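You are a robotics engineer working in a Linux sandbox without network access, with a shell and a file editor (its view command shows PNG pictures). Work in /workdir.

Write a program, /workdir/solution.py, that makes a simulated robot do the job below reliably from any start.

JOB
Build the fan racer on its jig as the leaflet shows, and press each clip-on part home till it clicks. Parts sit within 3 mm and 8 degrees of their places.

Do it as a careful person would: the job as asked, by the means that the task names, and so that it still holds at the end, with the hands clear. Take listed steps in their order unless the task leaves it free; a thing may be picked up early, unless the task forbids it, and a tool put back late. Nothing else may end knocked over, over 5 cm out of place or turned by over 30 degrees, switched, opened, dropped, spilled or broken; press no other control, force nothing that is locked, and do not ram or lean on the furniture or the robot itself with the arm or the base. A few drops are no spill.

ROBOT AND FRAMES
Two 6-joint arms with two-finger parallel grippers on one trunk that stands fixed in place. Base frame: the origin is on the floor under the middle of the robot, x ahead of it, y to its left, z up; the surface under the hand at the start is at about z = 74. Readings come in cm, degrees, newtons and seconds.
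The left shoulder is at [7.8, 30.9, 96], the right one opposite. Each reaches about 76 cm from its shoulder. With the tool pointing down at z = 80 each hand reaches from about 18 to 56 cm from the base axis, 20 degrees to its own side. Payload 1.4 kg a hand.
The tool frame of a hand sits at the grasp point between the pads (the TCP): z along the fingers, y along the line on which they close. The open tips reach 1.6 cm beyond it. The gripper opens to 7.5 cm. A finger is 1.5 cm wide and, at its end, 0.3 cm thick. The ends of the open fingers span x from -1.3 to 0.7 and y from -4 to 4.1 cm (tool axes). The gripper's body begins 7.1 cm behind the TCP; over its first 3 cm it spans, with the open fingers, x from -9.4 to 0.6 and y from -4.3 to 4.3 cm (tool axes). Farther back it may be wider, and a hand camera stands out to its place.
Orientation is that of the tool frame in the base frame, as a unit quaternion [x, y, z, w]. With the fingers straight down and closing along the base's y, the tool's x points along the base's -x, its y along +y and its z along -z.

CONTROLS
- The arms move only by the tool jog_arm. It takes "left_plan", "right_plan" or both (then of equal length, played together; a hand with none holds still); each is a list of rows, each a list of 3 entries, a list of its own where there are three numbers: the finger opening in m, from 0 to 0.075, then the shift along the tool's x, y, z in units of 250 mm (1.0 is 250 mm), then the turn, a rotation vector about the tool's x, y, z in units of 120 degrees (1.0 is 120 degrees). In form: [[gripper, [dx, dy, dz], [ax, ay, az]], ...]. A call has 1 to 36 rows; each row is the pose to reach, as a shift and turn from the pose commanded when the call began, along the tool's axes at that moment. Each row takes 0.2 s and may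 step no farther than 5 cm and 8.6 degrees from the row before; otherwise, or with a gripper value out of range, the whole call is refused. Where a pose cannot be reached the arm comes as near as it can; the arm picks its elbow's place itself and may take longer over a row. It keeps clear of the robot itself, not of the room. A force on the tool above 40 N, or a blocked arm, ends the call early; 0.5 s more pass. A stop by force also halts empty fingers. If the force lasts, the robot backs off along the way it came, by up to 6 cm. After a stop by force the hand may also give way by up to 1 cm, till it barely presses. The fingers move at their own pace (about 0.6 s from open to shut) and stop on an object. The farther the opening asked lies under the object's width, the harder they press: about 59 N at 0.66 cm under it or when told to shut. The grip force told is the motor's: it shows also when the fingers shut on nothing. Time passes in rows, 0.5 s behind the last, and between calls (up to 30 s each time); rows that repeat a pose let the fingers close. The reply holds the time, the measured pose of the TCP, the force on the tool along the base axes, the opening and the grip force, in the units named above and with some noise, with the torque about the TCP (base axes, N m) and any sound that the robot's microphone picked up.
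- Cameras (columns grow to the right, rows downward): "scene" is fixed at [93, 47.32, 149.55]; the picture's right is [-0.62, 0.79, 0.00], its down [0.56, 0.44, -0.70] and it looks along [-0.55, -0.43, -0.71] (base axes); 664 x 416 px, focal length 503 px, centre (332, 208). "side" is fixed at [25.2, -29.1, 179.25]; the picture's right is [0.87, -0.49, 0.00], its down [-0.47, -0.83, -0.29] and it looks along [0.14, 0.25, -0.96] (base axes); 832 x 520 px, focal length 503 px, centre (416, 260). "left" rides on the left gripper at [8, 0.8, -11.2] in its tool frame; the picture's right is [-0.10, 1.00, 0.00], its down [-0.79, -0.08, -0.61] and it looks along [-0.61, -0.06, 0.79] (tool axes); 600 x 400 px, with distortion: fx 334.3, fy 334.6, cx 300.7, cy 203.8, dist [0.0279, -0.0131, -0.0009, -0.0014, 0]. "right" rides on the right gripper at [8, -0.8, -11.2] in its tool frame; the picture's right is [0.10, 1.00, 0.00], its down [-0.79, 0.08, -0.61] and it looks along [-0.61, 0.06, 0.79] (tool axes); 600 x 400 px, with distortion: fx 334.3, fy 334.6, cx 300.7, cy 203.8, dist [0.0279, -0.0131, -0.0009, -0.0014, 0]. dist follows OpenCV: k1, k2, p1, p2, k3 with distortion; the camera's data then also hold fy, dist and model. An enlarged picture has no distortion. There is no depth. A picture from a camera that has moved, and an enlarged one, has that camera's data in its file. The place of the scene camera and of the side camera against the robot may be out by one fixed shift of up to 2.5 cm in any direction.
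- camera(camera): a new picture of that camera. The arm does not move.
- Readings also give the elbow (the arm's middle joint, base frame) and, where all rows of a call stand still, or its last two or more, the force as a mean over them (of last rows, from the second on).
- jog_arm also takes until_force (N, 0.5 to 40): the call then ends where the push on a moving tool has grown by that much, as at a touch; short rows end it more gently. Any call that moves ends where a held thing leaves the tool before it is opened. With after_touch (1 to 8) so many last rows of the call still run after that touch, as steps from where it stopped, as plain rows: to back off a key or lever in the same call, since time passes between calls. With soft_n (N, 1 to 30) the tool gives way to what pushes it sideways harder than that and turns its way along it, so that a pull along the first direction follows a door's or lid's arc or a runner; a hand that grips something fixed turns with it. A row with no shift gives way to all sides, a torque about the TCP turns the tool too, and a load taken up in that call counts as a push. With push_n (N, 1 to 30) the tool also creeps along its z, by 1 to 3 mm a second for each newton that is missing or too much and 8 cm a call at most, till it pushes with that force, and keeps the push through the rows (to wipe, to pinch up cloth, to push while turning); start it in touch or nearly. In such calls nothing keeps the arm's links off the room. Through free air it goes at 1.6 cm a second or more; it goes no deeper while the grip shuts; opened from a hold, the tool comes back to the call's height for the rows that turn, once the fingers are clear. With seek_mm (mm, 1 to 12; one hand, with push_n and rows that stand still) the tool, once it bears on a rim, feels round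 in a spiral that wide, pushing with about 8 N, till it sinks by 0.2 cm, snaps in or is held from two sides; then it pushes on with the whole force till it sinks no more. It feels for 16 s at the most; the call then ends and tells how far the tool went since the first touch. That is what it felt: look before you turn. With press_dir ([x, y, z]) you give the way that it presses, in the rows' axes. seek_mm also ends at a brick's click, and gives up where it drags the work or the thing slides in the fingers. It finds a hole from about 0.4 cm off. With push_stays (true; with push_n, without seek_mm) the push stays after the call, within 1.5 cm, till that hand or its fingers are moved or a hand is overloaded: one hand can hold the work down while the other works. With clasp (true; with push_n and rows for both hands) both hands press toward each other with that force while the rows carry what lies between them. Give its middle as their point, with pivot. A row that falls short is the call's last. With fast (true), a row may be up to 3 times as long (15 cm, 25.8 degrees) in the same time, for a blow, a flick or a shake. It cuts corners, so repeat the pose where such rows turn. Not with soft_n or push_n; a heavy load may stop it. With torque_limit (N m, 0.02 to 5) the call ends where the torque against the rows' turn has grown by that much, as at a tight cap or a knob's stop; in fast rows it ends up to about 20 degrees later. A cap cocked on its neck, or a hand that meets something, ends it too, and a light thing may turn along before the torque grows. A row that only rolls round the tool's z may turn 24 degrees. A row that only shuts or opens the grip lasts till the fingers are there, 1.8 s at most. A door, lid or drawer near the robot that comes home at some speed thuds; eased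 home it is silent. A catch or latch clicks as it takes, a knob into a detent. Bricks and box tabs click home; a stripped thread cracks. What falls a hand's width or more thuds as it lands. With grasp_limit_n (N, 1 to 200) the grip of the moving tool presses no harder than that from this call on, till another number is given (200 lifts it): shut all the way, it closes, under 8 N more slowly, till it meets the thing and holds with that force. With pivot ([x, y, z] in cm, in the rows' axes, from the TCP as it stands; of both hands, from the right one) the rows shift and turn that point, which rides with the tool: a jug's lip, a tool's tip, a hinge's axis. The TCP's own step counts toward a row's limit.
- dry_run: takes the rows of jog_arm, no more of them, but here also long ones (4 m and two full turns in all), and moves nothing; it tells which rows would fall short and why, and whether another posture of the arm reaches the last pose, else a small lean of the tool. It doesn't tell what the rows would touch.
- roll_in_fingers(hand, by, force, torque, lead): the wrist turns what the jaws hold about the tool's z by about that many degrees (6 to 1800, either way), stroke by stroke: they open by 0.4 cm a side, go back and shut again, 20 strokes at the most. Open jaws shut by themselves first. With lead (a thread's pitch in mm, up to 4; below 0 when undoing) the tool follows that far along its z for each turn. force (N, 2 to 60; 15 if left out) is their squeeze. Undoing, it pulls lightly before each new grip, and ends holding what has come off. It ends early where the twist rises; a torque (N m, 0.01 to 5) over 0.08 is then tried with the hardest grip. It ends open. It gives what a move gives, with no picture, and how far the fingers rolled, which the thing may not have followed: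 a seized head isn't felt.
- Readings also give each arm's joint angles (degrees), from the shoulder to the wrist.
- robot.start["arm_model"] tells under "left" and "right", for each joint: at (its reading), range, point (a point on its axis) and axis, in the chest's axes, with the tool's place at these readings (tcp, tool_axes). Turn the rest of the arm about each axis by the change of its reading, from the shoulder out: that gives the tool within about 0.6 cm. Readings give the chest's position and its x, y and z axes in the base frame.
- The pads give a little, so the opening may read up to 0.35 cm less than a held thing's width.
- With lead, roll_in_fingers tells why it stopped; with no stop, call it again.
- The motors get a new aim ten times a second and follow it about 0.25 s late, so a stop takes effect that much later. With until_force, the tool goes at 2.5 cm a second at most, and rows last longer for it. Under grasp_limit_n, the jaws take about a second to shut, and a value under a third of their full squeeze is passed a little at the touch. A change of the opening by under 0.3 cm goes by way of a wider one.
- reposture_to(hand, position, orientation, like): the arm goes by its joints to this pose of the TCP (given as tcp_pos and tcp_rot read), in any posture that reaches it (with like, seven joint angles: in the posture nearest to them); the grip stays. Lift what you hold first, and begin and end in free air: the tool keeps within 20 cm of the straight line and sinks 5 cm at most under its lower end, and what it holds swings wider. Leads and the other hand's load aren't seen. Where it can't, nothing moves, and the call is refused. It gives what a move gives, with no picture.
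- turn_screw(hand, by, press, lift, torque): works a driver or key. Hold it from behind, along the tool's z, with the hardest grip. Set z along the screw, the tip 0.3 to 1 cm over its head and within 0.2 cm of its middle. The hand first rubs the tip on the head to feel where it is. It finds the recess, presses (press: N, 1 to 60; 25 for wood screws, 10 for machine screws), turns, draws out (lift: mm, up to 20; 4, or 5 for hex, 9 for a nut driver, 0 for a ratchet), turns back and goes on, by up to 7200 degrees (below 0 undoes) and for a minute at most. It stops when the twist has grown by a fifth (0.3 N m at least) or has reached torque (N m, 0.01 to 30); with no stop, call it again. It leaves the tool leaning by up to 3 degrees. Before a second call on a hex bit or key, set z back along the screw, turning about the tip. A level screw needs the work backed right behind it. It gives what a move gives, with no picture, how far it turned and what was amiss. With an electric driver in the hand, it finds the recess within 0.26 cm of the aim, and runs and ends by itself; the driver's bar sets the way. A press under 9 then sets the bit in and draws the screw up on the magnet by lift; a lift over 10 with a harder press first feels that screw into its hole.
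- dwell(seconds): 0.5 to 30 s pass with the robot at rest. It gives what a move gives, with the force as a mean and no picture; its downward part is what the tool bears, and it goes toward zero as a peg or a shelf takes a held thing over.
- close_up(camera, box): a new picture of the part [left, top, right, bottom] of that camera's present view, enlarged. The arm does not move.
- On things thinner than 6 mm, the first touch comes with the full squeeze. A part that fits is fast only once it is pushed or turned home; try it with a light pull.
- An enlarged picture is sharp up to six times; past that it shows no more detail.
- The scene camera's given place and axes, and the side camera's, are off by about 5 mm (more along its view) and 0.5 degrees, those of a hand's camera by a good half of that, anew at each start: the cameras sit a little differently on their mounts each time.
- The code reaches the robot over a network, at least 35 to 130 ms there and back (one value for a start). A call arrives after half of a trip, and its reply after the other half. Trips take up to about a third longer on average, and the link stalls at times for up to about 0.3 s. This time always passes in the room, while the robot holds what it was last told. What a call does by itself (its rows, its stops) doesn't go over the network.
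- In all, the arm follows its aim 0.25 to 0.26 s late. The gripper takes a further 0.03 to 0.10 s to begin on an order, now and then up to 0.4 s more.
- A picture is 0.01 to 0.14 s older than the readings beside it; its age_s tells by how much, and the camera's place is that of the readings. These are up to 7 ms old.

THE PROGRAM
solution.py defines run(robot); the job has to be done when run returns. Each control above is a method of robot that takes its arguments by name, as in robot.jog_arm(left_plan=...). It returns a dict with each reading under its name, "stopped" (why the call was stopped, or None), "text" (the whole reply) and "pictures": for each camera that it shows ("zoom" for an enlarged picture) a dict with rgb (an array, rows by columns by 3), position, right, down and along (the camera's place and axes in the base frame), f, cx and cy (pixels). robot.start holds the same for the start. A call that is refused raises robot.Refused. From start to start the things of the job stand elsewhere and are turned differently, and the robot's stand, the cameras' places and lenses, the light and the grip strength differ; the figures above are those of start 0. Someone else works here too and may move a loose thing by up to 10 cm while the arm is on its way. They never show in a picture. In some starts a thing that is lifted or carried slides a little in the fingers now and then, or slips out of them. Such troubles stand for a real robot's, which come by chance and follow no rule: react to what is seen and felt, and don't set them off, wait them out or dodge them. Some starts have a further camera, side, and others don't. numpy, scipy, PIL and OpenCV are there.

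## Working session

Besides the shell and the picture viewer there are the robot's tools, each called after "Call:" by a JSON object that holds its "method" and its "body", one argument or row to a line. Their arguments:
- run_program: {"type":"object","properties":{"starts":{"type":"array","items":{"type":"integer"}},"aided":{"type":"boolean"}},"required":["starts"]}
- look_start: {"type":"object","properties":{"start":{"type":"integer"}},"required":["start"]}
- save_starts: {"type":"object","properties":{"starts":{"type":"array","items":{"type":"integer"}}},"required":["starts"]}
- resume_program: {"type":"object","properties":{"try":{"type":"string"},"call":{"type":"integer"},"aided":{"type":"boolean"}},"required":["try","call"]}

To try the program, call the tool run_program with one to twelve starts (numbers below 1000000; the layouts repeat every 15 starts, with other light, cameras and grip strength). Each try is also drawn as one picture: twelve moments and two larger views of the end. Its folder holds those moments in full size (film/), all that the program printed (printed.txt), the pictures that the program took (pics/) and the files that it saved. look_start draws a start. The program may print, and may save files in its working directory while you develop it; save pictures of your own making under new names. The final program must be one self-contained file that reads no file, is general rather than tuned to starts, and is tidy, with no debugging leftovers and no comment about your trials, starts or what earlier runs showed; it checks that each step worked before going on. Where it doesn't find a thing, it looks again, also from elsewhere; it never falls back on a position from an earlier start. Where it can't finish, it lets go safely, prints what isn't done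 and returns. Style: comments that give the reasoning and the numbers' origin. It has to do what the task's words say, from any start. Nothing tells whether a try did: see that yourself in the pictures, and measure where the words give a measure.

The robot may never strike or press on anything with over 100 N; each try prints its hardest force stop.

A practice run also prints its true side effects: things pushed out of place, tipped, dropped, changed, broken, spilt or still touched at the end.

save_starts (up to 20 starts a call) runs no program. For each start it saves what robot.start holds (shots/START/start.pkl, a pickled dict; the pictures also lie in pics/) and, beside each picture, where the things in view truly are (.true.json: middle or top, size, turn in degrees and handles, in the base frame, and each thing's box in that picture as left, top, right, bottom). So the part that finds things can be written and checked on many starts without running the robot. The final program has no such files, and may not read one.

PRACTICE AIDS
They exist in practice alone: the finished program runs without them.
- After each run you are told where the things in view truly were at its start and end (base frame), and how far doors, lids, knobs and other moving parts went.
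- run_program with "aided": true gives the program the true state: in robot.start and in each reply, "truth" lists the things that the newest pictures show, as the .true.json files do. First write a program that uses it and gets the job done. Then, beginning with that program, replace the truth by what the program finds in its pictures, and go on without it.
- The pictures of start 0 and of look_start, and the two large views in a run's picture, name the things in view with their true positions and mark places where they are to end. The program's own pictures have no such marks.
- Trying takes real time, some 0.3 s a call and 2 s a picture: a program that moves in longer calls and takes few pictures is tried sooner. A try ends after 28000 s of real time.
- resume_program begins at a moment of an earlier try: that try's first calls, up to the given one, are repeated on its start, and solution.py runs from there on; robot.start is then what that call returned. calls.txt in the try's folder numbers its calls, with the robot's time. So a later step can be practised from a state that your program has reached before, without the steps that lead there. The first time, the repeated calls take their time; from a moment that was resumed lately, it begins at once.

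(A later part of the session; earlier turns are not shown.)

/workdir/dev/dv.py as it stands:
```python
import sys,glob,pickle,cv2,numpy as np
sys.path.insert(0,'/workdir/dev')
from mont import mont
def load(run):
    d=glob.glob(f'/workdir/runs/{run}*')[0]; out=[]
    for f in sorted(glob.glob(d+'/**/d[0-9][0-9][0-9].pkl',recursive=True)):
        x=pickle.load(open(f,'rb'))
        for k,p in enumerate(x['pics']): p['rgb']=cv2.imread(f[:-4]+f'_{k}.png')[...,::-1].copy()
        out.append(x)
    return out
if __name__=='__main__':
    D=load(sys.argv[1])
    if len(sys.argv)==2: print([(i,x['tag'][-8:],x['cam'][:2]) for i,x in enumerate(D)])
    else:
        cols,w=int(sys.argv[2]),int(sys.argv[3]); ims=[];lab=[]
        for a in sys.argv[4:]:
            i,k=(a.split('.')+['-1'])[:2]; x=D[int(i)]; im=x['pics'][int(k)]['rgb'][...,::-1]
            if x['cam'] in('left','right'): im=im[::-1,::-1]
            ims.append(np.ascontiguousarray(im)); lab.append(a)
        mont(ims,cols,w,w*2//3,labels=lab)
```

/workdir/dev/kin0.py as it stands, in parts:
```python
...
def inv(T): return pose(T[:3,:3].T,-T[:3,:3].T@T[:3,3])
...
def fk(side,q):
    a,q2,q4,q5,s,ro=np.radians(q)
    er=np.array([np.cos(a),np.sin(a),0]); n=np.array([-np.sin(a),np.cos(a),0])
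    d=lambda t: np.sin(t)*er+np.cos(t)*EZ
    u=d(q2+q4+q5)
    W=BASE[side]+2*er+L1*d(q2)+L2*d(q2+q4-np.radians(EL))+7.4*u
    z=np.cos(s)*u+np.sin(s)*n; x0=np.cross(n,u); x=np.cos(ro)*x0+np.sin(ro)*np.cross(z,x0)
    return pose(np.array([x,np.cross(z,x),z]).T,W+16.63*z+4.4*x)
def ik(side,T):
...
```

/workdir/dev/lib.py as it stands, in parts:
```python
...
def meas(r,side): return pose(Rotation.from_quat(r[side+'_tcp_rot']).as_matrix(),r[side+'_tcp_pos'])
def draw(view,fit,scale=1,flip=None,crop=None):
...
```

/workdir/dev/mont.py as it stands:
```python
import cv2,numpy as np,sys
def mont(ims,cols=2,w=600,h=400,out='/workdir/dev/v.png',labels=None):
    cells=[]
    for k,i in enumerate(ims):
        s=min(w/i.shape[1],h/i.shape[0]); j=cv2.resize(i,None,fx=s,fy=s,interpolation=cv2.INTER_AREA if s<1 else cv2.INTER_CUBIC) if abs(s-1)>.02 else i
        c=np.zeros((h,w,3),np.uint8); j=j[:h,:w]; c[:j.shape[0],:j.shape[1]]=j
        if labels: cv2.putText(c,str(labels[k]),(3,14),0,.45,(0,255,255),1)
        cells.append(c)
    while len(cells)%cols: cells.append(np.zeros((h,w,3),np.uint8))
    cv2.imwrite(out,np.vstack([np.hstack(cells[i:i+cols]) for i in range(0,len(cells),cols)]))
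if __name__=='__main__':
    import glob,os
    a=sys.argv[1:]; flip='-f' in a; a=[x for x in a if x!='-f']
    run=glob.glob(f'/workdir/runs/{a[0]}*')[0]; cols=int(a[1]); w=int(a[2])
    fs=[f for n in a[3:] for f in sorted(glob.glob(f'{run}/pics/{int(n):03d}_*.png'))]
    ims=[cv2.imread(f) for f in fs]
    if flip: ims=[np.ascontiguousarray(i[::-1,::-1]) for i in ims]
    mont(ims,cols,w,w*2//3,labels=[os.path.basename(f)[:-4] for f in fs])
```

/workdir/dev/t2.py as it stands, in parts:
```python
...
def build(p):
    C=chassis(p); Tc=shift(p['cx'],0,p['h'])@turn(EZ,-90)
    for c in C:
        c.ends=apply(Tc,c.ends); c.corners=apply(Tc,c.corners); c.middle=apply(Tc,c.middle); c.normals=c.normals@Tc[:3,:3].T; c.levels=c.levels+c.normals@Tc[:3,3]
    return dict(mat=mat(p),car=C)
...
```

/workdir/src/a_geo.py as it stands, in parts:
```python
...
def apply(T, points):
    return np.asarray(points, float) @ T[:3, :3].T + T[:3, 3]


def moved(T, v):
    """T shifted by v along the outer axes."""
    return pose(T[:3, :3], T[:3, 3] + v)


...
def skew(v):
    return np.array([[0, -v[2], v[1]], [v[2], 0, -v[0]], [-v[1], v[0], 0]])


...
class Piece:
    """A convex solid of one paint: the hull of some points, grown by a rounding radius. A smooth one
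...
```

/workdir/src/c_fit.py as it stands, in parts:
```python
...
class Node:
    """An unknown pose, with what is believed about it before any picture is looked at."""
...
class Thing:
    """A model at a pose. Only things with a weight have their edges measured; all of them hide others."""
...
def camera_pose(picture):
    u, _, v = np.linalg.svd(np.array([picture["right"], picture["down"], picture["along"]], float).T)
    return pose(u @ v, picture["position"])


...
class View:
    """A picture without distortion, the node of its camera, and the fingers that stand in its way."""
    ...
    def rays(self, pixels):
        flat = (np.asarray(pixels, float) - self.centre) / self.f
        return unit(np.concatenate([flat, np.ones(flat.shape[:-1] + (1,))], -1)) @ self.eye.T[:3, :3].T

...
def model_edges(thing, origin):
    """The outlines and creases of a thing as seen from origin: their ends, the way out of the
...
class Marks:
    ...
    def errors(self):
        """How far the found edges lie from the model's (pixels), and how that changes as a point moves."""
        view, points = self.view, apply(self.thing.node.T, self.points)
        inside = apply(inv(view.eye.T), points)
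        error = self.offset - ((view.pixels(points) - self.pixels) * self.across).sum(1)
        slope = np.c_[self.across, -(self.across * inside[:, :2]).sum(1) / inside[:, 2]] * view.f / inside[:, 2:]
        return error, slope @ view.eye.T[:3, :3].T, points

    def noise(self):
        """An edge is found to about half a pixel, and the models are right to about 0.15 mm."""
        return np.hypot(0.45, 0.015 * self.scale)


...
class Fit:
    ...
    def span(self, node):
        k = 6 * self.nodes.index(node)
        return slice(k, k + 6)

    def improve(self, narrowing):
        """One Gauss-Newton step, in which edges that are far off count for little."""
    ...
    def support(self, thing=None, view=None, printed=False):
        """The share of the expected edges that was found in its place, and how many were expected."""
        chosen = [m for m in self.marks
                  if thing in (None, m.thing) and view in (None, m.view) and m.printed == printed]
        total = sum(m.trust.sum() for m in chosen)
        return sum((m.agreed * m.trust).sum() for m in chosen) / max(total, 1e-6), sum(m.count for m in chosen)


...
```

```bash
cd /workdir; cat > dev/t6.py <<'E'
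exec(open('/workdir/dev/lib.py').read())
import kin0
for run in ('005','007_start2','007_start10','006_start8','008'):
    R=pickle.load(open(f'/workdir/dev/cam_{run}.pkl','rb')); print(run)
    for r in R:
        if r['sup']<.3: continue
        s=r['side']; Tm=meas(r['r'],s); Tt=r['true']@inv(r['read'])@Tm
        q=kin0.ik(s,Tm); qt=kin0.ik(s,Tt); G=gap(Tt,Tm)
        if run=='005' and r['i']%2: continue
        print(f"{r['i']:2d}",s[0],np.round(q).astype(int),np.round(qt-q,1),'|',deg(G[:3]).round(1),G[3:].round(2), r['tag'] if run=='008' else '')
E
python dev/t6.py
```

```text
005
20 l [-11  61  47  65 -18 -52] [-0.4  3.9 -6.8  5.1  1.9  1. ] | [ 2.3  1.5 -1.1] [-0.03  0.22 -0.6 ] 
22 l [-31  32 103   9  19 -10] [ 0.2  1.8 -2.8  3.4  1.3  1.7] | [ 3.2  1.5 -0.3] [ 0.28  0.61 -0.34] 
24 l [-27  42  83  29 -16  74] [-0.6  2.7 -4.5  5.   2.4  1.2] | [ 3.7  1.3 -0.7] [ 0.08  0.16 -0.58] 
26 l [ 23  25 102  58  -8 -26] [-1.3  1.8 -1.3  1.2  1.   0.5] | [ 0.2  1.9 -1.9] [-0.   -0.43 -0.46] 
28 l [ 29   6 132  29 -27  51] [-2.7  2.4 -1.6  1.3  1.8 -1.1] | [ 0.3  3.  -1.4] [ 0.19 -0.83 -0.59] 
30 l [  1  14 122  27  25 -69] [-0.   1.4 -1.2  1.2  0.8  1.6] | [ 1.1  2.1 -1.2] [-0.14  0.24 -0.37] 
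32 l [-12  57  48  80  -8 -21] [-0.3  4.1 -7.2  5.1  1.7  1.2] | [ 1.9  1.4 -1.7] [ 0.17  0.28 -0.16] 
34 l [-12  21 115  22 -21  58] [-0.9  2.2 -3.2  3.8  2.3  0.9] | [ 2.9  1.9 -0.9] [ 0.06  0.05 -0.41] 
36 l [-43  16 122  18  19 -68] [ 0.8  1.3 -1.3  1.4  1.6  2.6] | [ 3.3  0.2 -0.9] [ 0.53  0.94 -0.39] 
38 l [  6  26 102  58  -8 -23] [-0.9  2.2 -2.6  2.5  1.2  1. ] | [ 0.9  2.  -2. ] [ 0.05 -0.07 -0.14] 
40 l [ 12   8 132  30 -28  55] [-2.1  2.3 -2.   1.8  2.  -0.4] | [ 1.5  2.6 -1.4] [ 0.04 -0.46 -0.46] 
42 l [-22  54  59  43  20 -67] [-0.4  2.7 -4.6  4.   1.6  1.5] | [ 2.9  1.6 -1.1] [-0.08  0.14 -0.44] 
44 l [-17  39  92  34 -26 -91] [-0.3  1.8 -2.3  2.6  2.3  0.9] | [ 2.8  0.8 -0.6] [ 0.1   0.27 -0.91] 
46 l [-28  40  82  37 -23  48] [-0.5  2.7 -4.6  4.9  2.2  1.4] | [ 3.4  1.1 -1. ] [ 0.14  0.24 -0.44] 
48 l [-24  25 108  33  26 -61] [ 0.1  1.5 -2.   2.2  1.6  1.8] | [ 2.8  1.4 -1.1] [ 0.14  0.59 -0.06] 
50 l [-13  30  95  61  -8 -22] [-0.2  2.2 -3.   2.8  1.7  1.3] | [ 1.9  1.4 -1.6] [ 0.24  0.42 -0.08] 
52 l [ -7  12 126  32 -28  56] [-1.2  2.3 -2.7  2.9  2.1  0.7] | [ 2.5  1.9 -1.4] [ 0.04  0.02 -0.32] 
54 l [-39  43  80  41  24 -54] [-0.   1.8 -2.6  2.6  1.7  2. ] | [ 3.3  0.7 -1.3] [ 0.19  0.57 -0.24] 
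56 r [ 21  47  81  27  18 100] [-0.9  4.3 -7.5  8.3 -0.9 -1. ] | [-2.9  4.1 -0.4] [ 0.56 -0.98 -1.21] 
58 r [ 42  48  75  24 -25  20] [-1.7  4.1 -6.9  7.4 -0.6 -2.1] | [-4.7  3.1 -0.3] [ 0.92 -1.67 -0.81] 
60 r [  6  33  86  49  16 -52] [ 0.2  4.7 -6.7  7.1 -0.7 -0.1] | [-1.2  5.   0.2] [-0.21 -0.04 -0.5 ] 
62 r [-31  43  76  66   7  19] [ 1.7  4.4 -5.7  6.1  0.8  1.2] | [3.  4.  0.5] [ 0.35  1.47 -0.24] 
007_start2
 0 r [-19  26 102  35  25 110] [-0.2 -0.9  0.7 -0.4 -0.9  1.4] | [-0.5  0.2 -1.8] [-0.09 -0.44  0.18] 
 1 r [-19  37  75  62  29 -92] [ 0.1 -0.8  0.6 -0.1 -1.   1.3] | [-0.8  0.5 -1.2] [-0.29 -0.14  0.24] 
 2 r [ -2   3 134   4   2  -2] [ 0.1 -1.6  1.2 -0.4 -0.8  1.7] | [ 0.4 -0.9 -1.7] [-0.31 -0.04  0.39] 
 3 r [ 17  34  80  59 -29 105] [ 0.6 -1.3  1.5 -1.  -1.3  2. ] | [-0.5 -2.  -1.3] [-0.03  0.1   0.44] 
 4 r [ 18  64  33  67  26 106] [ 0.3 -1.4  2.4 -1.4 -1.8  1.8] | [-1.3 -0.  -1.8] [ 0.13 -0.16 -0.12] 
 5 r [ 16  55  52  54  35 -73] [ 0.4 -1.   1.7 -0.8 -1.4  1.5] | [-1.1  0.4 -1.2] [-0.33 -0.03 -0.04] 
 6 r [28 29 98 14  8  5] [ 0.4 -1.2  1.5 -0.9 -1.5  1.7] | [ 0.  -0.4 -1.8] [-0.29 -0.1   0.22] 
 7 r [ 41  44  63  48 -19  97] [ 0.7 -1.1  1.7 -1.1 -1.7  1.9] | [ 0.2 -1.4 -1.7] [-0.15  0.08  0.28] 
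 8 r [ 64  37  80  69 -19 -44] [ 0.8  0.2 -0.3 -0.3 -1.4  2.6] | [ 0.4 -2.  -1.4] [-0.19  0.34  0.11] 
 9 r [ 24  27  91  66  29 -82] [ 0.6 -0.8  0.6 -0.6 -1.6  1.8] | [-1.6 -0.7 -1. ] [-0.07 -0.14  0.12] 
10 r [ 54 -23 154  11  -9  11] [ 1.3 -1.5  0.3  0.6 -2.1  2.1] | [ 0.6 -0.8 -1.6] [-0.21 -0.03  0.36] 
11 r [ 71  20 100  60 -30 106] [ 1.2  0.1 -0.2  0.1 -1.8  2.8] | [ 0.8 -2.2 -1.2] [-0.07  0.41  0.19] 
12 r [ 15  46  63  79 -18 -33] [ 0.7 -1.1  1.2 -1.3 -0.9  2. ] | [-0.6 -2.1 -1.1] [0.01 0.35 0.27] 
13 r [-22  19 102  55  29 -96] [-0.  -0.9  0.5 -0.1 -0.9  1.2] | [-0.8  0.5 -1.1] [-0.34 -0.18  0.22] 
14 r [ -1 -20 152   8   1  -1] [ 0.  -2.2  0.8  0.4 -0.7  1.6] | [ 0.5 -1.  -1.7] [-0.27 -0.07  0.4 ] 
15 r [ 22  33  82  72 -29  88] [ 0.7 -0.9  0.8 -0.9 -1.2  2.2] | [-0.4 -2.5 -1.2] [0.25 0.22 0.32] 
007_start10
 0 r [ 20  39  80  45 -25 -93] [ 1.1 -1.6  1.4 -1.5 -2.1 -0.8] | [-1.6 -2.1  1.2] [0.01 0.54 1.14] 
 1 r [-11  45  61  63  28 -84] [ 0.5 -1.8  2.4 -2.2 -2.2 -1.5] | [-2.9 -1.8  1.3] [ 0.13 -0.29  0.31] 
 2 r [  6  14 122   5  -4   5] [ 0.7 -2.6  2.6 -1.4 -2.1 -1.1] | [-2.2 -1.6  0.2] [-0.63 -0.29  0.6 ] 
 3 r [ 21  54  44  76 -29  94] [ 1.6 -3.6  6.1 -3.4 -1.8 -0. ] | [-1.3 -1.5  1.4] [-0.73  0.66  0.37] 
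 4 r [ 50  32  86  70 -19 -38] [ 1.7 -0.9  0.7 -1.6 -2.7  0.1] | [-0.3 -3.2  1.9] [0.14 0.67 0.5 ] 
 5 r [  7  17 104  62  29 -94] [ 0.8 -1.5  1.  -1.8 -2.5 -1.1] | [-2.1 -3.   1.8] [ 0.38 -0.2   0.21] 
 6 r [ 25 -20 141  30   8   2] [ 1.3 -2.8  1.   0.1 -2.8 -0.6] | [-1.7 -2.8  0.5] [-0.16 -0.39  0.43] 
 7 r [ 58  18 101  65 -29  99] [ 2.6 -0.6  0.4 -0.3 -1.8  1.3] | [ 0.  -2.2  1.7] [-0.73  0.75  0.31] 
 8 r [  47   63   46   41  -28 -111] [ 1.8 -1.3  1.6 -1.6 -2.4 -0.6] | [-0.8 -2.4  1. ] [-0.87  1.11  1.13] 
 9 r [ 32  63  35  54   3 -82] [ 1.3 -3.   5.1 -3.6 -2.6 -0.9] | [-1.4 -2.8  0.9] [-0.3   0.58  0.76] 
10 r [30 46 72 23  6 -8] [ 1.3 -2.3  3.7 -2.6 -2.8 -1.1] | [-1.8 -2.6  0.3] [-0.58  0.09  0.35] 
11 r [ 36  59  40  52  -7 103] [ 1.7 -3.6  6.3 -3.7 -2.4 -0.3] | [-1.2 -2.   0.7] [-1.09  0.61  0.33] 
12 r [ 22  53  51  80 -19 -47] [ 1.4 -2.3  3.1 -2.8 -2.3 -0.7] | [-1.4 -2.4  2.2] [0.17 0.52 0.67] 
13 r [-14  42  68  73  30 -79] [ 0.4 -1.4  1.9 -2.1 -2.4 -1.7] | [-2.8 -1.8  2. ] [ 0.15 -0.44 -0.02] 
14 r [ 11  -6 142   5  -7   8] [ 0.9 -3.2  2.  -0.2 -2.3 -0.9] | [-2.  -1.8  0.2] [-0.6  -0.34  0.64] 
15 r [ 26  32  83  63 -30 101] [ 1.9 -1.9  2.2 -1.2 -1.7  0.4] | [-1.  -1.7  1.5] [-0.64  0.71  0.47] 
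006_start8
 0 r [-10  58  43  78   9  74] [ 0.2 -0.8  0.4  1.  -0.7 -2. ] | [-0.7  0.4  2.2] [-0.63  0.04  0.4 ] 
 1 r [-14  27  97  67   1   6] [ 0.2 -0.3 -0.7  0.9 -0.6 -2.3] | [-0.2 -0.1  2.6] [-0.04 -0.23  0.46] 
 2 r [23 45 67 78 -2 -1] [ 0.1  0.2 -1.7  1.5 -1.1 -2.1] | [-0.8 -0.2  2.3] [ 0.31 -0.35  0.62] 
 3 r [-5 52 53 82  5 19] [ 0.4 -0.3 -0.7  1.2 -1.  -2.2] | [-0.7  0.   2.6] [-0.22 -0.17  0.52] 
 4 r [-6 36 69 82 19 58] [ 0.4 -0.2 -0.8  1.4 -1.  -2.2] | [-0.8 -0.2  2.5] [-0.42 -0.07  0.36] 
 5 r [ -10   23   92   66   29 -105] [ 0.2  0.8 -2.2  1.9 -1.  -2.2] | [-1.  -0.3  2.2] [ 0.35 -0.15  0.38] 
 6 r [  0 -20 147  15  13  15] [-0.5 -1.5  0.1  1.9 -0.7 -2.5] | [-2.  -0.   1.1] [-0.56 -0.58  0.13] 
 7 r [ 34  23  91  68 -29 109] [ 1.2  0.  -1.   2.  -1.  -0.7] | [-1.6  0.6  1.8] [-0.53  0.26  0.47] 
 8 r [ 56  26  84  79 -18 -32] [ 0.4  0.8 -2.1  1.5 -1.6 -1.5] | [-1.4 -0.8  2.1] [0.49 0.22 0.65] 
 9 r [ 12  22  95  73  28 -95] [ 0.2  0.7 -2.1  1.3 -1.4 -2.1] | [-0.8 -1.2  2.3] [ 0.64 -0.15  0.36] 
10 r [  7 -24 148  30  31  -3] [-0.8 -0.5 -0.5  1.9 -0.7 -3.4] | [-1.8 -1.   1.5] [-0.11 -0.72  0.02] 
11 r [ 64  16 103  68 -29 103] [ 1.1  0.  -0.8  1.6 -1.2 -0.9] | [-1.7 -0.4  2. ] [-0.34 -0.09  0.45] 
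12 r [19 65 33 81  8 37] [ 0.4 -0.4 -0.3  1.3 -1.3 -2.1] | [-1.4 -0.2  2.4] [-0.39 -0.33  0.42] 
13 r [ 21  28 104  25  18 -82] [-0.1 -0.1 -1.3  2.1 -1.3 -2.3] | [-1.9 -0.7  1.4] [ 0.32 -0.4   0.54] 
14 r [ 37  24 115   6 -22  12] [ 0.4 -1.   0.4  1.2 -1.4 -2. ] | [-2.6 -0.1  1.2] [-0.39 -0.52  0.41] 
15 r [22 51 62 56 16 60] [ 0.4 -0.8  0.4  1.1 -1.4 -2.1] | [-1.7 -0.5  2.2] [-0.56 -0.31  0.22] 
16 r [ 30  32  98  24  14 -73] [-0.1 -0.2 -1.2  2.  -1.3 -2.3] | [-1.9 -1.   1.3] [ 0.34 -0.42  0.53] 
17 r [ 45  33 100  14 -26  19] [ 0.4 -0.9  0.5  1.2 -1.4 -2. ] | [-2.8 -0.3  1.2] [-0.37 -0.61  0.39] 
008
 0 l [-24  28  82  70   0 -23] [ 0.1  2.3 -3.1  2.9  1.8  1.5] | [ 2.5  1.3 -1.5] [ 0.29  0.6  -0.05] own0.075
 2 l [-24  28  82  70   0 -24] [ 0.   2.4 -3.2  2.9  1.8  1.5] | [ 2.5  1.3 -1.5] [ 0.31  0.57 -0.06] own0.05
 3 l [-24  28  82  70   0 -24] [ 0.1  2.3 -3.1  2.9  1.8  1.5] | [ 2.5  1.2 -1.5] [ 0.31  0.59 -0.06] own0.03
 4 l [-24  28  82  70   0 -24] [ 0.   2.3 -3.1  2.9  1.8  1.5] | [ 2.5  1.3 -1.5] [ 0.3   0.58 -0.07] own0.015
 5 l [-24  28  82  70   0 -24] [ 0.   2.3 -3.   2.8  1.8  1.4] | [ 2.5  1.2 -1.5] [ 0.29  0.57 -0.08] own0
15 l [-22  36  86  28   0  -1] [-0.4  2.4 -3.8  4.   1.5  1.3] | [ 2.8  1.7 -0.8] [ 0.07  0.14 -0.46] step0_0.6
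16 l [-22  36  87  27   0  -1] [-0.4  2.5 -3.7  3.9  1.5  1.3] | [ 2.8  1.8 -0.8] [ 0.05  0.19 -0.52] step0_0
17 l [-22  36  88  27   0  -1] [-0.3  2.4 -3.6  3.8  1.5  1.3] | [ 2.8  1.8 -0.8] [ 0.08  0.24 -0.51] step0_-0.2
18 l [-22  36  88  27   0  -1] [-0.3  2.4 -3.6  3.9  1.5  1.3] | [ 2.8  1.8 -0.8] [ 0.08  0.24 -0.49] step0_0
19 l [-21  36  88  27   0  -1] [-0.4  2.5 -3.6  3.8  1.6  1.3] | [ 2.8  1.8 -0.8] [ 0.06  0.17 -0.53] step1_0.6
20 l [-21  36  88  27   0  -1] [-0.1  2.5 -3.7  3.8  1.5  1.3] | [ 2.8  1.8 -0.6] [ 0.16  0.4  -0.53] step1_0
21 l [-22  36  88  27   1  -1] [-0.1  2.4 -3.7  3.9  1.5  1.3] | [ 2.8  1.8 -0.6] [ 0.18  0.45 -0.49] step1_-0.2
22 l [-22  36  88  27   1  -1] [-0.1  2.4 -3.7  3.9  1.5  1.3] | [ 2.8  1.8 -0.6] [ 0.17  0.44 -0.5 ] step1_0
23 l [-21  36  88  27   1  -1] [-0.2  2.5 -3.6  3.8  1.5  1.3] | [ 2.8  1.8 -0.6] [ 0.14  0.38 -0.55] step2_0.6
24 l [-22  36  88  27   1  -1] [-0.2  2.4 -3.6  3.8  1.5  1.3] | [ 2.8  1.7 -0.6] [ 0.14  0.37 -0.49] step2_0
25 l [-22  36  88  27   0  -1] [-0.1  2.4 -3.6  3.9  1.5  1.4] | [ 2.8  1.8 -0.6] [ 0.14  0.41 -0.48] step2_-0.2
26 l [-21  36  88  27   0  -1] [-0.1  2.4 -3.6  3.9  1.5  1.4] | [ 2.8  1.8 -0.6] [ 0.14  0.4  -0.49] step2_0
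```

```bash
cd /workdir; cat > dev/t7.py <<'E'
exec(open('/workdir/dev/lib.py').read())
import kin0
def jac(s,q):
    T=kin0.fk(s,q); return np.array([gap(kin0.fk(s,q+np.eye(6)[k]*.01),T)/rad(.01) for k in range(6)]).T
def feats(s,Tm,eye,back):
    q=kin0.ik(s,Tm); J=jac(s,q); R=Tm[:3,:3]; c=R@eye[:3,3]
    M=np.block([[R,np.zeros((3,3))],[skew(c)@R,R]])
    a=rad(q); 
    sag=np.c_[J[:,1]*J[5,1]/50,J[:,2]*J[5,2]/30,J[:,3]*J[5,3]/15,J[:,4]*J[5,4]/15]
    gain=J*(a-rad([0,30,90,45,0,0]))
    return np.c_[J,M,np.eye(6)[:,3:],sag,gain,J*back],np.r_[rad(np.ones(6)*2),rad(np.ones(3)*.3),np.ones(3)*.3,np.ones(3)*.3,rad(np.ones(4)*.7),rad(np.ones(6)*.2),rad(np.ones(6)*.15)]
for run in ('005','007_start2','007_start10','006_start8'):
  for side in ('left','right'):
    R=[r for r in pickle.load(open(f'/workdir/dev/cam_{run}.pkl','rb')) if r['side']==side]
    if len(R)<5: continue
    A=[];b=[];qp=None
    for r in R:
        Tm=meas(r['r'],side); q=kin0.ik(side,Tm); back=np.zeros(6) if qp is None else np.tanh((q-qp)/1.); qp=q
        if r['sup']<.3: continue
        X,sg=feats(side,Tm,inv(Tm)@r['read'],back); A.append(X); b.append(gap(r['true']@inv(r['read'])@Tm,Tm))
    A=np.array(A);b=np.array(b); w=1/np.r_[rad(np.ones(3)*.15),np.ones(3)*.08]
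    for n in (15,19,31):
        def solve(idx):
            X=(A[idx][:,:,:n]*w[:,None]).reshape(-1,n); y=(b[idx]*w).ravel(); return np.linalg.solve(X.T@X+np.diag(sg[:n]**-2.),X.T@y)
        E=np.array([b[i]-A[i][:,:n]@solve([j for j in range(len(b)) if j!=i]) for i in range(len(b))]); x=solve(list(range(len(b))))
        print(run,side,n,'loo',deg(E[:,:3].std(0)).round(2),E[:,3:].std(0).round(2))
    print('   off',deg(x[:6]).round(1),'mount',deg(x[6:9]).round(1),x[9:12].round(2),'base',x[12:15].round(2),'sag',deg(x[15:19]).round(1),'gain',deg(x[19:25]).round(1),'back',deg(x[25:]).round(2))
E
python dev/t7.py
```

```text
005 left 15 loo [0.31 0.24 0.14] [0.12 0.13 0.1 ]
005 left 19 loo [0.32 0.13 0.14] [0.09 0.13 0.1 ]
005 left 31 loo [0.32 0.13 0.09] [0.05 0.08 0.1 ]
   off [-0.6 -0.6  1.1  2.   2.2  1. ] mount [ 0.5  0.2 -0. ] [-0.16  0.1   0.02] base [ 1.09 -0.29 -0.24] sag [-0.1  0.5 -0.8  0.2] gain [-0.1  0.  -0.3 -0.1 -0.2  0. ] back [-0.14 -0.01 -0.02  0.03 -0.   -0.08]
005 right 15 loo [0.77 0.29 0.24] [0.21 0.19 0.25]
005 right 19 loo [0.81 0.24 0.31] [0.28 0.23 0.2 ]
005 right 31 loo [0.8  0.32 0.37] [0.2  0.24 0.25]
   off [-0.2  0.5  1.   4.7 -0.8 -0.5] mount [-0.3  0.  -0. ] [-0.19  0.04 -0.04] base [ 2.15  0.41 -0.51] sag [ 1.3  0.1 -0.8  0.6] gain [-0.2 -0.1  0.  -0.  -0.1 -0. ] back [-0.08  0.17 -0.04 -0.01  0.31 -0.07]
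007_start2 right 15 loo [0.36 0.2  0.15] [0.09 0.07 0.12]
007_start2 right 19 loo [0.4  0.11 0.13] [0.07 0.07 0.11]
007_start2 right 31 loo [0.44 0.08 0.11] [0.07 0.06 0.12]
   off [ 0.4 -0.3  0.5 -1.2 -1.3  1.7] mount [-0.1 -0.1  0. ] [-0.03  0.02 -0.36] base [-0.25  0.02 -0.01] sag [-0.2  0.  -0.5 -0. ] gain [ 0.   0.1 -0.1  0.1 -0.   0.1] back [-0.11 -0.04  0.01  0.04 -0.02 -0.14]
007_start10 right 15 loo [0.26 0.26 0.16] [0.08 0.1  0.08]
007_start10 right 19 loo [0.17 0.15 0.16] [0.06 0.1  0.07]
007_start10 right 31 loo [0.16 0.13 0.1 ] [0.05 0.06 0.08]
   off [ 0.9 -0.2  0.  -1.7 -2.1 -1.1] mount [0.3 0.2 0. ] [ 0.22 -0.26 -0.38] base [-0.78  0.12  0.01] sag [-0.2  0.  -0.5 -0.1] gain [ 0.   0.1 -0.1  0.  -0.   0. ] back [-0.15 -0.01 -0.01 -0.02 -0.11 -0.06]
006_start8 right 15 loo [0.29 0.3  0.17] [0.11 0.11 0.07]
006_start8 right 19 loo [0.27 0.15 0.17] [0.08 0.11 0.07]
006_start8 right 31 loo [0.26 0.14 0.11] [0.06 0.08 0.07]
   off [ 0.2 -0.3  0.1  0.6 -1.1 -2.1] mount [0. 0. 0.] [ 0.09 -0.27 -0.74] base [ 0.11  0.26 -0.32] sag [-0.2  0.4 -0.8  0.4] gain [ 0.  -0.1 -0.2  0.  -0.   0. ] back [-0.16  0.   -0.02  0.02 -0.12 -0.07]
```

```bash
cd /workdir; python dev/dv.py 008 3 640 0 3 5 1 6 7 8 9 13
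```

```text
(no output)
```

View /workdir/dev/v.png

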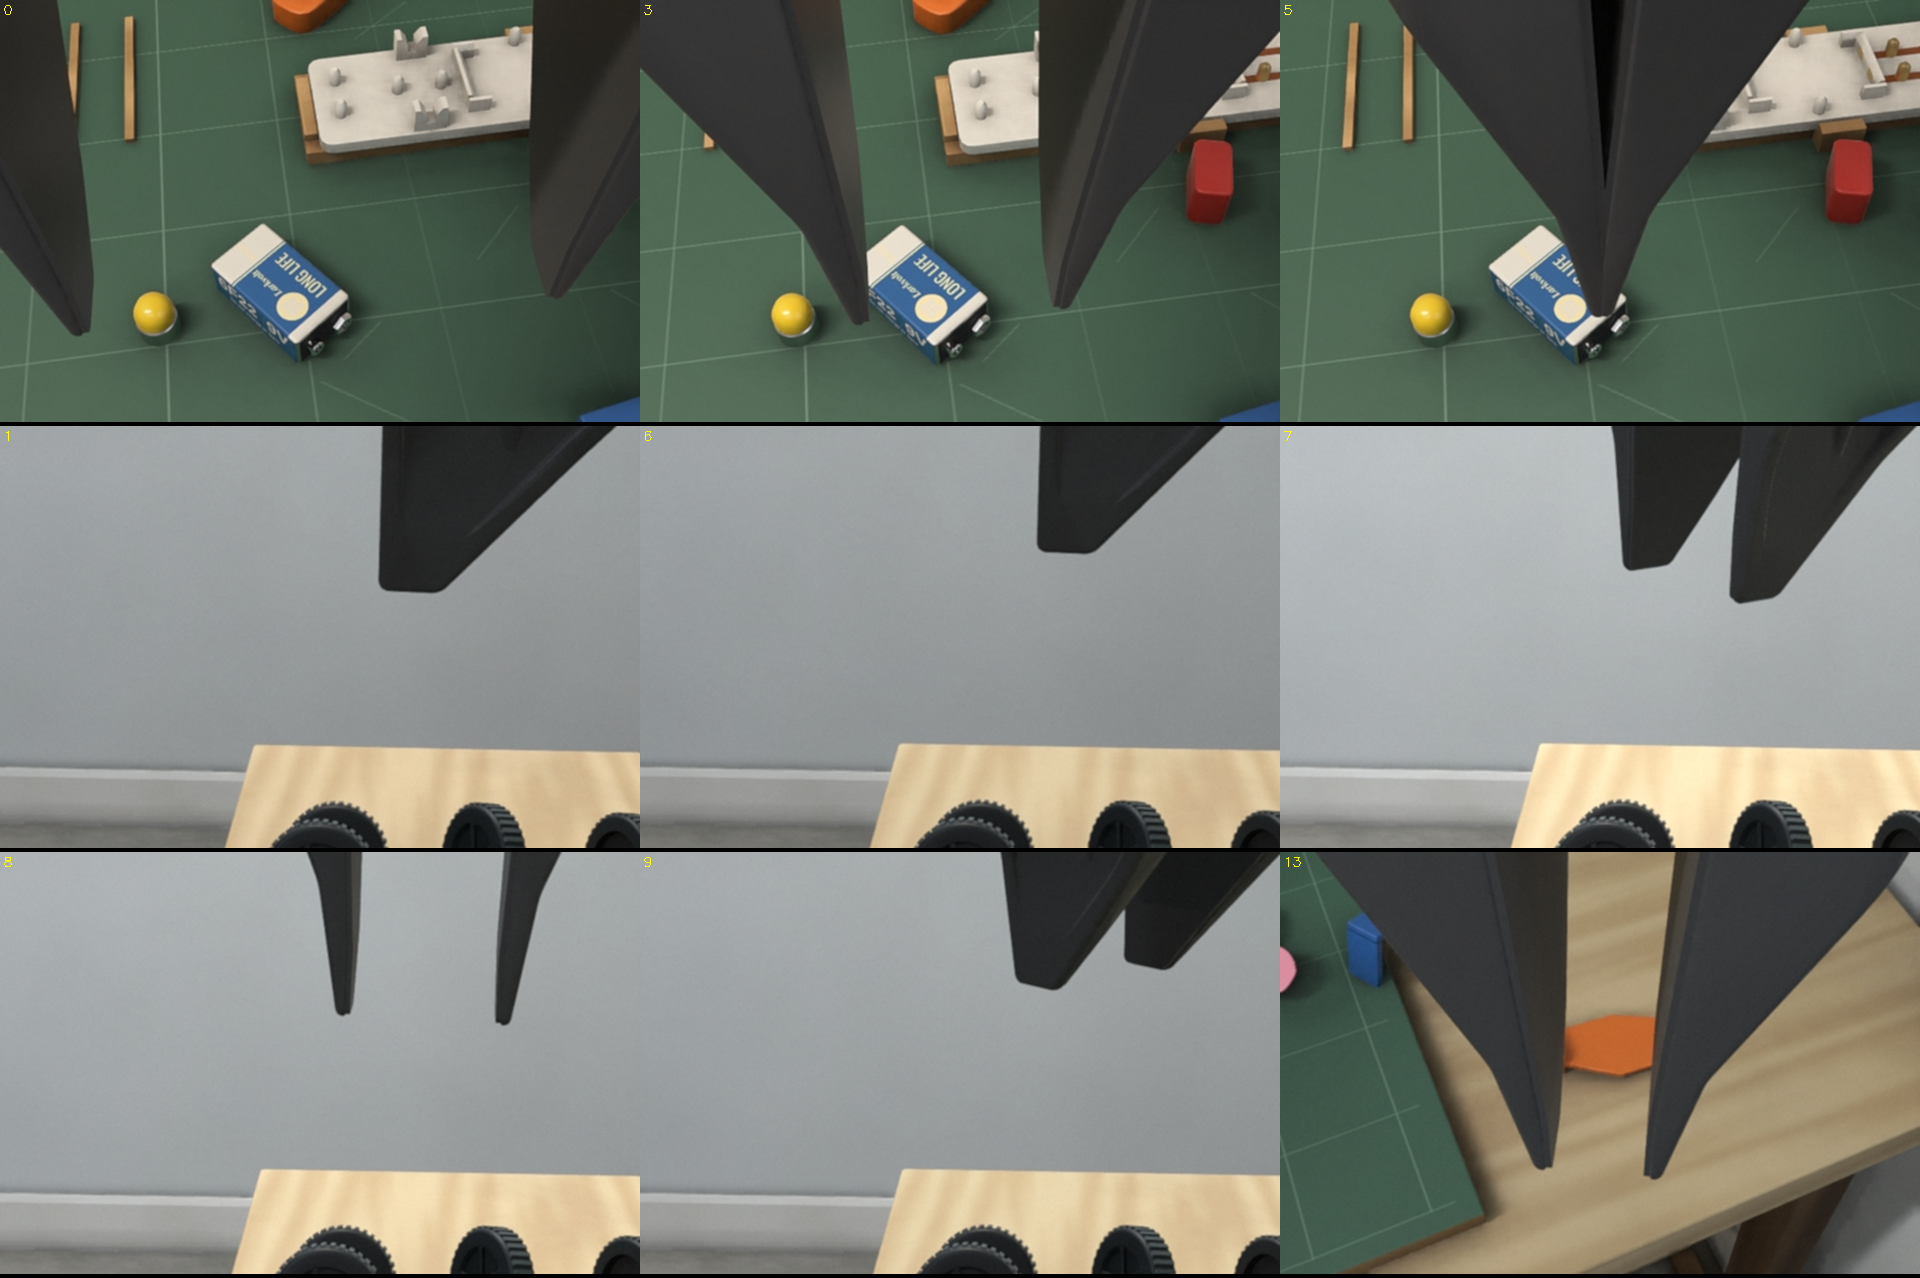

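```bash
cd /workdir; cat > dev/sf.py <<'E'
def shapefit(p,keys,scenes,build,reach,sig=.3,iters=1,p0=None,verbose=True):
    """scenes: list of (views, things, roles) ; build(p)->dict role->pieces ; roles: dict thing->role"""
    p0=p0 or dict(p)
    for it in range(iters):
        B=build(p); eps=.002
        Bs=[build({**p,k:p[k]+eps}) for k in keys]
        n=len(keys); H=np.eye(n)/sig**2; g=np.array([p0[k]-p[k] for k in keys])/sig**2; sup=[]
        for V,things,roles in scenes:
            for t,r in roles.items(): t.pieces=B[r]
            f=Fit(V,things,(reach*1.5,reach),spacing=5); f.improve(.3); m6=6*len(f.nodes)
            A=np.zeros((m6+n,m6+n)); b=np.zeros(m6+n); A[:m6,:m6]=np.linalg.inv(f.spread)
            for m in f.marks:
                if m.thing not in roles or m.printed: continue
                err,slope,pts=m.errors(); o=m.view.eye.T[:3,3]
                J=np.zeros((m.count,m6+n))
                for node,sign in ((m.thing.node,1),(m.view.eye,-1)):
                    if node.free: J[:,f.span(node)]+=sign*np.c_[np.cross(pts-node.T[:3,3],slope),slope]
                def near(pieces,idx=None):
                    E=model_edges(Thing(pieces,m.thing.node),o)[0]
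                    d=E[:,1]-E[:,0]; dd=(d*d).sum(1)
                    s=np.clip((pts@d.T-(E[:,0]*d).sum(1))/dd,0,1)
                    D2=(pts**2).sum(1)[:,None]-2*pts@E[:,0].T+(E[:,0]**2).sum(1)-2*s*(pts@d.T-(E[:,0]*d).sum(1))+s*s*dd
                    j=D2.argmin(1); return E[j,0]+s[np.arange(len(j)),j][:,None]*d[j]
                base=B[roles[m.thing]]; c0=near(base)
                for k in range(n):
                    new=Bs[k][roles[m.thing]]
                    d=(near(new)-c0)/eps; d[norm(d,axis=1)>4]=0
                    J[:,m6+k]=(d*slope).sum(1)
                w=m.agreed*m.trust/m.noise()**2
                X=(J.T*w)@J; X[:m6,:m6]=0; A+=X; b[m6:]+=((J.T*w)@err)[m6:]
            K=A[m6:,:m6]@np.linalg.inv(A[:m6,:m6])
            H+=A[m6:,m6:]-K@A[:m6,m6:]; g+=b[m6:]
            sup.append(np.mean([f.support(t)[0] for t in roles]))
        C=np.linalg.inv(H); st=C@g
        for k,s in zip(keys,st): p[k]+=float(np.clip(1.3*s,-.15,.15))
        if verbose: print('support',np.round(np.mean(sup),3),'step',np.abs(st).max().round(3),flush=True)
    return dict(zip(keys,np.sqrt(np.diag(C)))),sup
E
cat > dev/t8.py <<'E'
exec(open('/workdir/dev/lib.py').read()); exec(open('/workdir/dev/sf.py').read())
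p=dict(xf=.6,xb=-.5,t0=.27,zk=-1.1,xk=-3.3,t1=.72,x2=-7.,t2=2.3,i0=0.,i1=0.,i2=.1,xf2=.6,tb=.5)
def fing(p,w):
    L=[]; r=.06
    for s in(-1,1):
        st=[(1.6-r,p['xf'],p['xb'],p['i0'],p['t0'],p['t0']),(p['zk'],p['xf'],p['xk'],p['i1'],p['t1'],p['tb']),(-5,p['xf2'],p['x2'],p['i2'],p['t2'],p['t2'])]
        for a in(0,1): L.append(Piece([(x,s*(w/2+y),z) for z,xf,xb,i,t,tb in st[a:a+2] for x,y in((xf-r,i+r),(xf-r,t-r),(xb+r,i+r),(xb+r,tb-r))],BLACK,r,smooth=True))
    return L
D=load('008'); S=[]; W=set()
for i,x in enumerate(D[:15]):
    own=x['tag'].startswith(('own','rown')); cam=x['cam']; side=cam if own else 'left'
    w=round(x['r'][side+'_width'],1); W.add(w); Tm=meas(x['r'],side)
    V=[View(q,Node(camera_pose(q))) for q in x['pics'][-1:]]
    if own: node=Node(Tm,.25,.3)
    else:
        node=Node(Tm,1.5,4)
        # centre on the dark blob
        im=V[0].rgb.mean(2)[:250]<70; ys,xs=np.nonzero(im); tip=np.array([xs[ys>0].mean(),0])
        im=V[0].rgb.mean(2); m=im[150:]<70; ys,xs=np.nonzero(m); top=ys.min(); sel=ys<top+25; px=np.array([(xs[sel].min()+xs[sel].max())/2,150+top])
        if w>1: sel=ys<top+55; px=np.array([(xs[sel].min()+xs[sel].max())/2,150+top+10])
        tipw=apply(Tm,[0,0,1.6]); o=V[0].eye.T[:3,3]; node=Node(moved(Tm,o+V[0].rays(px)*norm(tipw-o)-tipw),1.,3)
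    th=Thing(fing(p,w),node); f=Fit(V,[th],(.8,.5,.3,.2,.1)); print(i,x['tag'],w,round(f.support()[0],2),gap(inv(Tm)@node.T,np.eye(4)).round(3))
    S.append((V,[th],{th:w}))
p0=dict(p)
for reach in(.25,.12,.06): sd,sup=shapefit(p,list(p),S,lambda p:{w:fing(p,w) for w in W},reach,iters=2,p0=p0,verbose=False)
print(' '.join(f'{a}={p[a]:.2f}~{sd[a]:.2f}' for a in p),np.round(sup,2))
ims=[]
for i,(V,th,r) in enumerate(S):
    th[0].pieces=fing(p,r[th[0]]); f=Fit(V,th,(.07,),spacing=4); ims.append(draw(V[0],f,flip=True)); print(i,gap(inv(th[0].node.prior)@th[0].node.T,np.eye(4)).round(3))
mont([ims[i] for i in(0,3,5,1,6,7,8,9,10)],3,600,400)
E
python dev/t8.py
```

```text
0 own0.075 7.5 0.41 [ 0.002 -0.002 -0.001  0.186 -0.033 -0.323]
1 side0.075 7.5 0.81 [ 0.045 -0.085  0.008  0.43   0.33  -1.941]
2 own0.05 5.0 0.39 [ 0.    -0.001 -0.     0.178 -0.023 -0.313]
3 own0.03 3.0 0.58 [-0.005 -0.009  0.005  0.219 -0.013 -0.355]
4 own0.015 1.5 0.55 [-0.005 -0.008  0.005  0.238 -0.02  -0.36 ]
5 own0 0.0 0.54 [-0.004 -0.007  0.001 -0.16  -0.07   0.061]
6 side0 0.0 0.83 [ 0.077 -0.086 -0.004  0.365 -0.182 -2.488]
7 roll45 3.0 0.85 [-0.044 -0.114  0.026 -0.14   0.893 -2.158]
8 roll90 3.0 0.92 [ 0.045 -0.084  0.011 -0.535  0.518 -2.035]
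9 roll-45 3.0 0.8 [-0.098 -0.018  0.006  0.576  0.374 -2.542]
10 rown0.075 7.5 0.49 [ 0.001 -0.003 -0.002  0.146 -0.033 -0.058]
11 rown0.05 5.0 0.54 [ 0.002 -0.005 -0.002  0.148 -0.064 -0.131]
12 rown0.03 3.0 0.7 [ 0.001 -0.008 -0.005  0.228 -0.068 -0.157]
13 rown0.015 1.5 0.68 [ 0.    -0.009 -0.008  0.284 -0.074 -0.251]
14 rown0 0.0 0.52 [-0.003 -0.005 -0.    -0.011 -0.013 -0.01 ]
xf=0.56~0.07 xb=-0.61~0.07 t0=0.31~0.01 zk=-1.08~0.03 xk=-3.01~0.08 t1=0.78~0.01 x2=-6.71~0.22 t2=2.38~0.04 i0=0.01~0.01 i1=0.09~0.01 i2=0.45~0.07 xf2=0.61~0.09 tb=0.72~0.04 [0.64 0.94 0.58 0.69 0.7  0.54 0.9  0.94 0.96 0.93 0.73 0.82 0.83 0.82 0.61]
0 [-0.004 -0.001  0.005  0.108 -0.017 -0.101]
1 [-0.025 -0.042  0.032  0.628 -0.195 -0.363]
2 [-0.007 -0.     0.005  0.061 -0.026 -0.064]
3 [-0.008  0.001  0.004  0.028 -0.03  -0.012]
4 [-0.009  0.001  0.001  0.024 -0.034 -0.033]
5 [ 0.003  0.     0.007 -0.114 -0.114 -0.109]
6 [ 0.06  -0.034  0.036  0.376 -0.351 -0.027]
7 [-0.044 -0.109  0.035 -0.397  1.142  0.005]
8 [ 0.045 -0.021  0.014 -1.097  0.14   0.183]
9 [-0.107  0.029  0.011  1.095  0.65   0.077]
10 [ 0.002 -0.001 -0.002  0.109 -0.024  0.018]
11 [ 0.004  0.001 -0.003  0.063 -0.056  0.025]
12 [ 0.002  0.001 -0.002  0.083 -0.048  0.092]
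13 [ 0.003  0.001  0.001  0.081 -0.053  0.065]
14 [-0.005 -0.003  0.001 -0.164  0.023  0.08 ]
```

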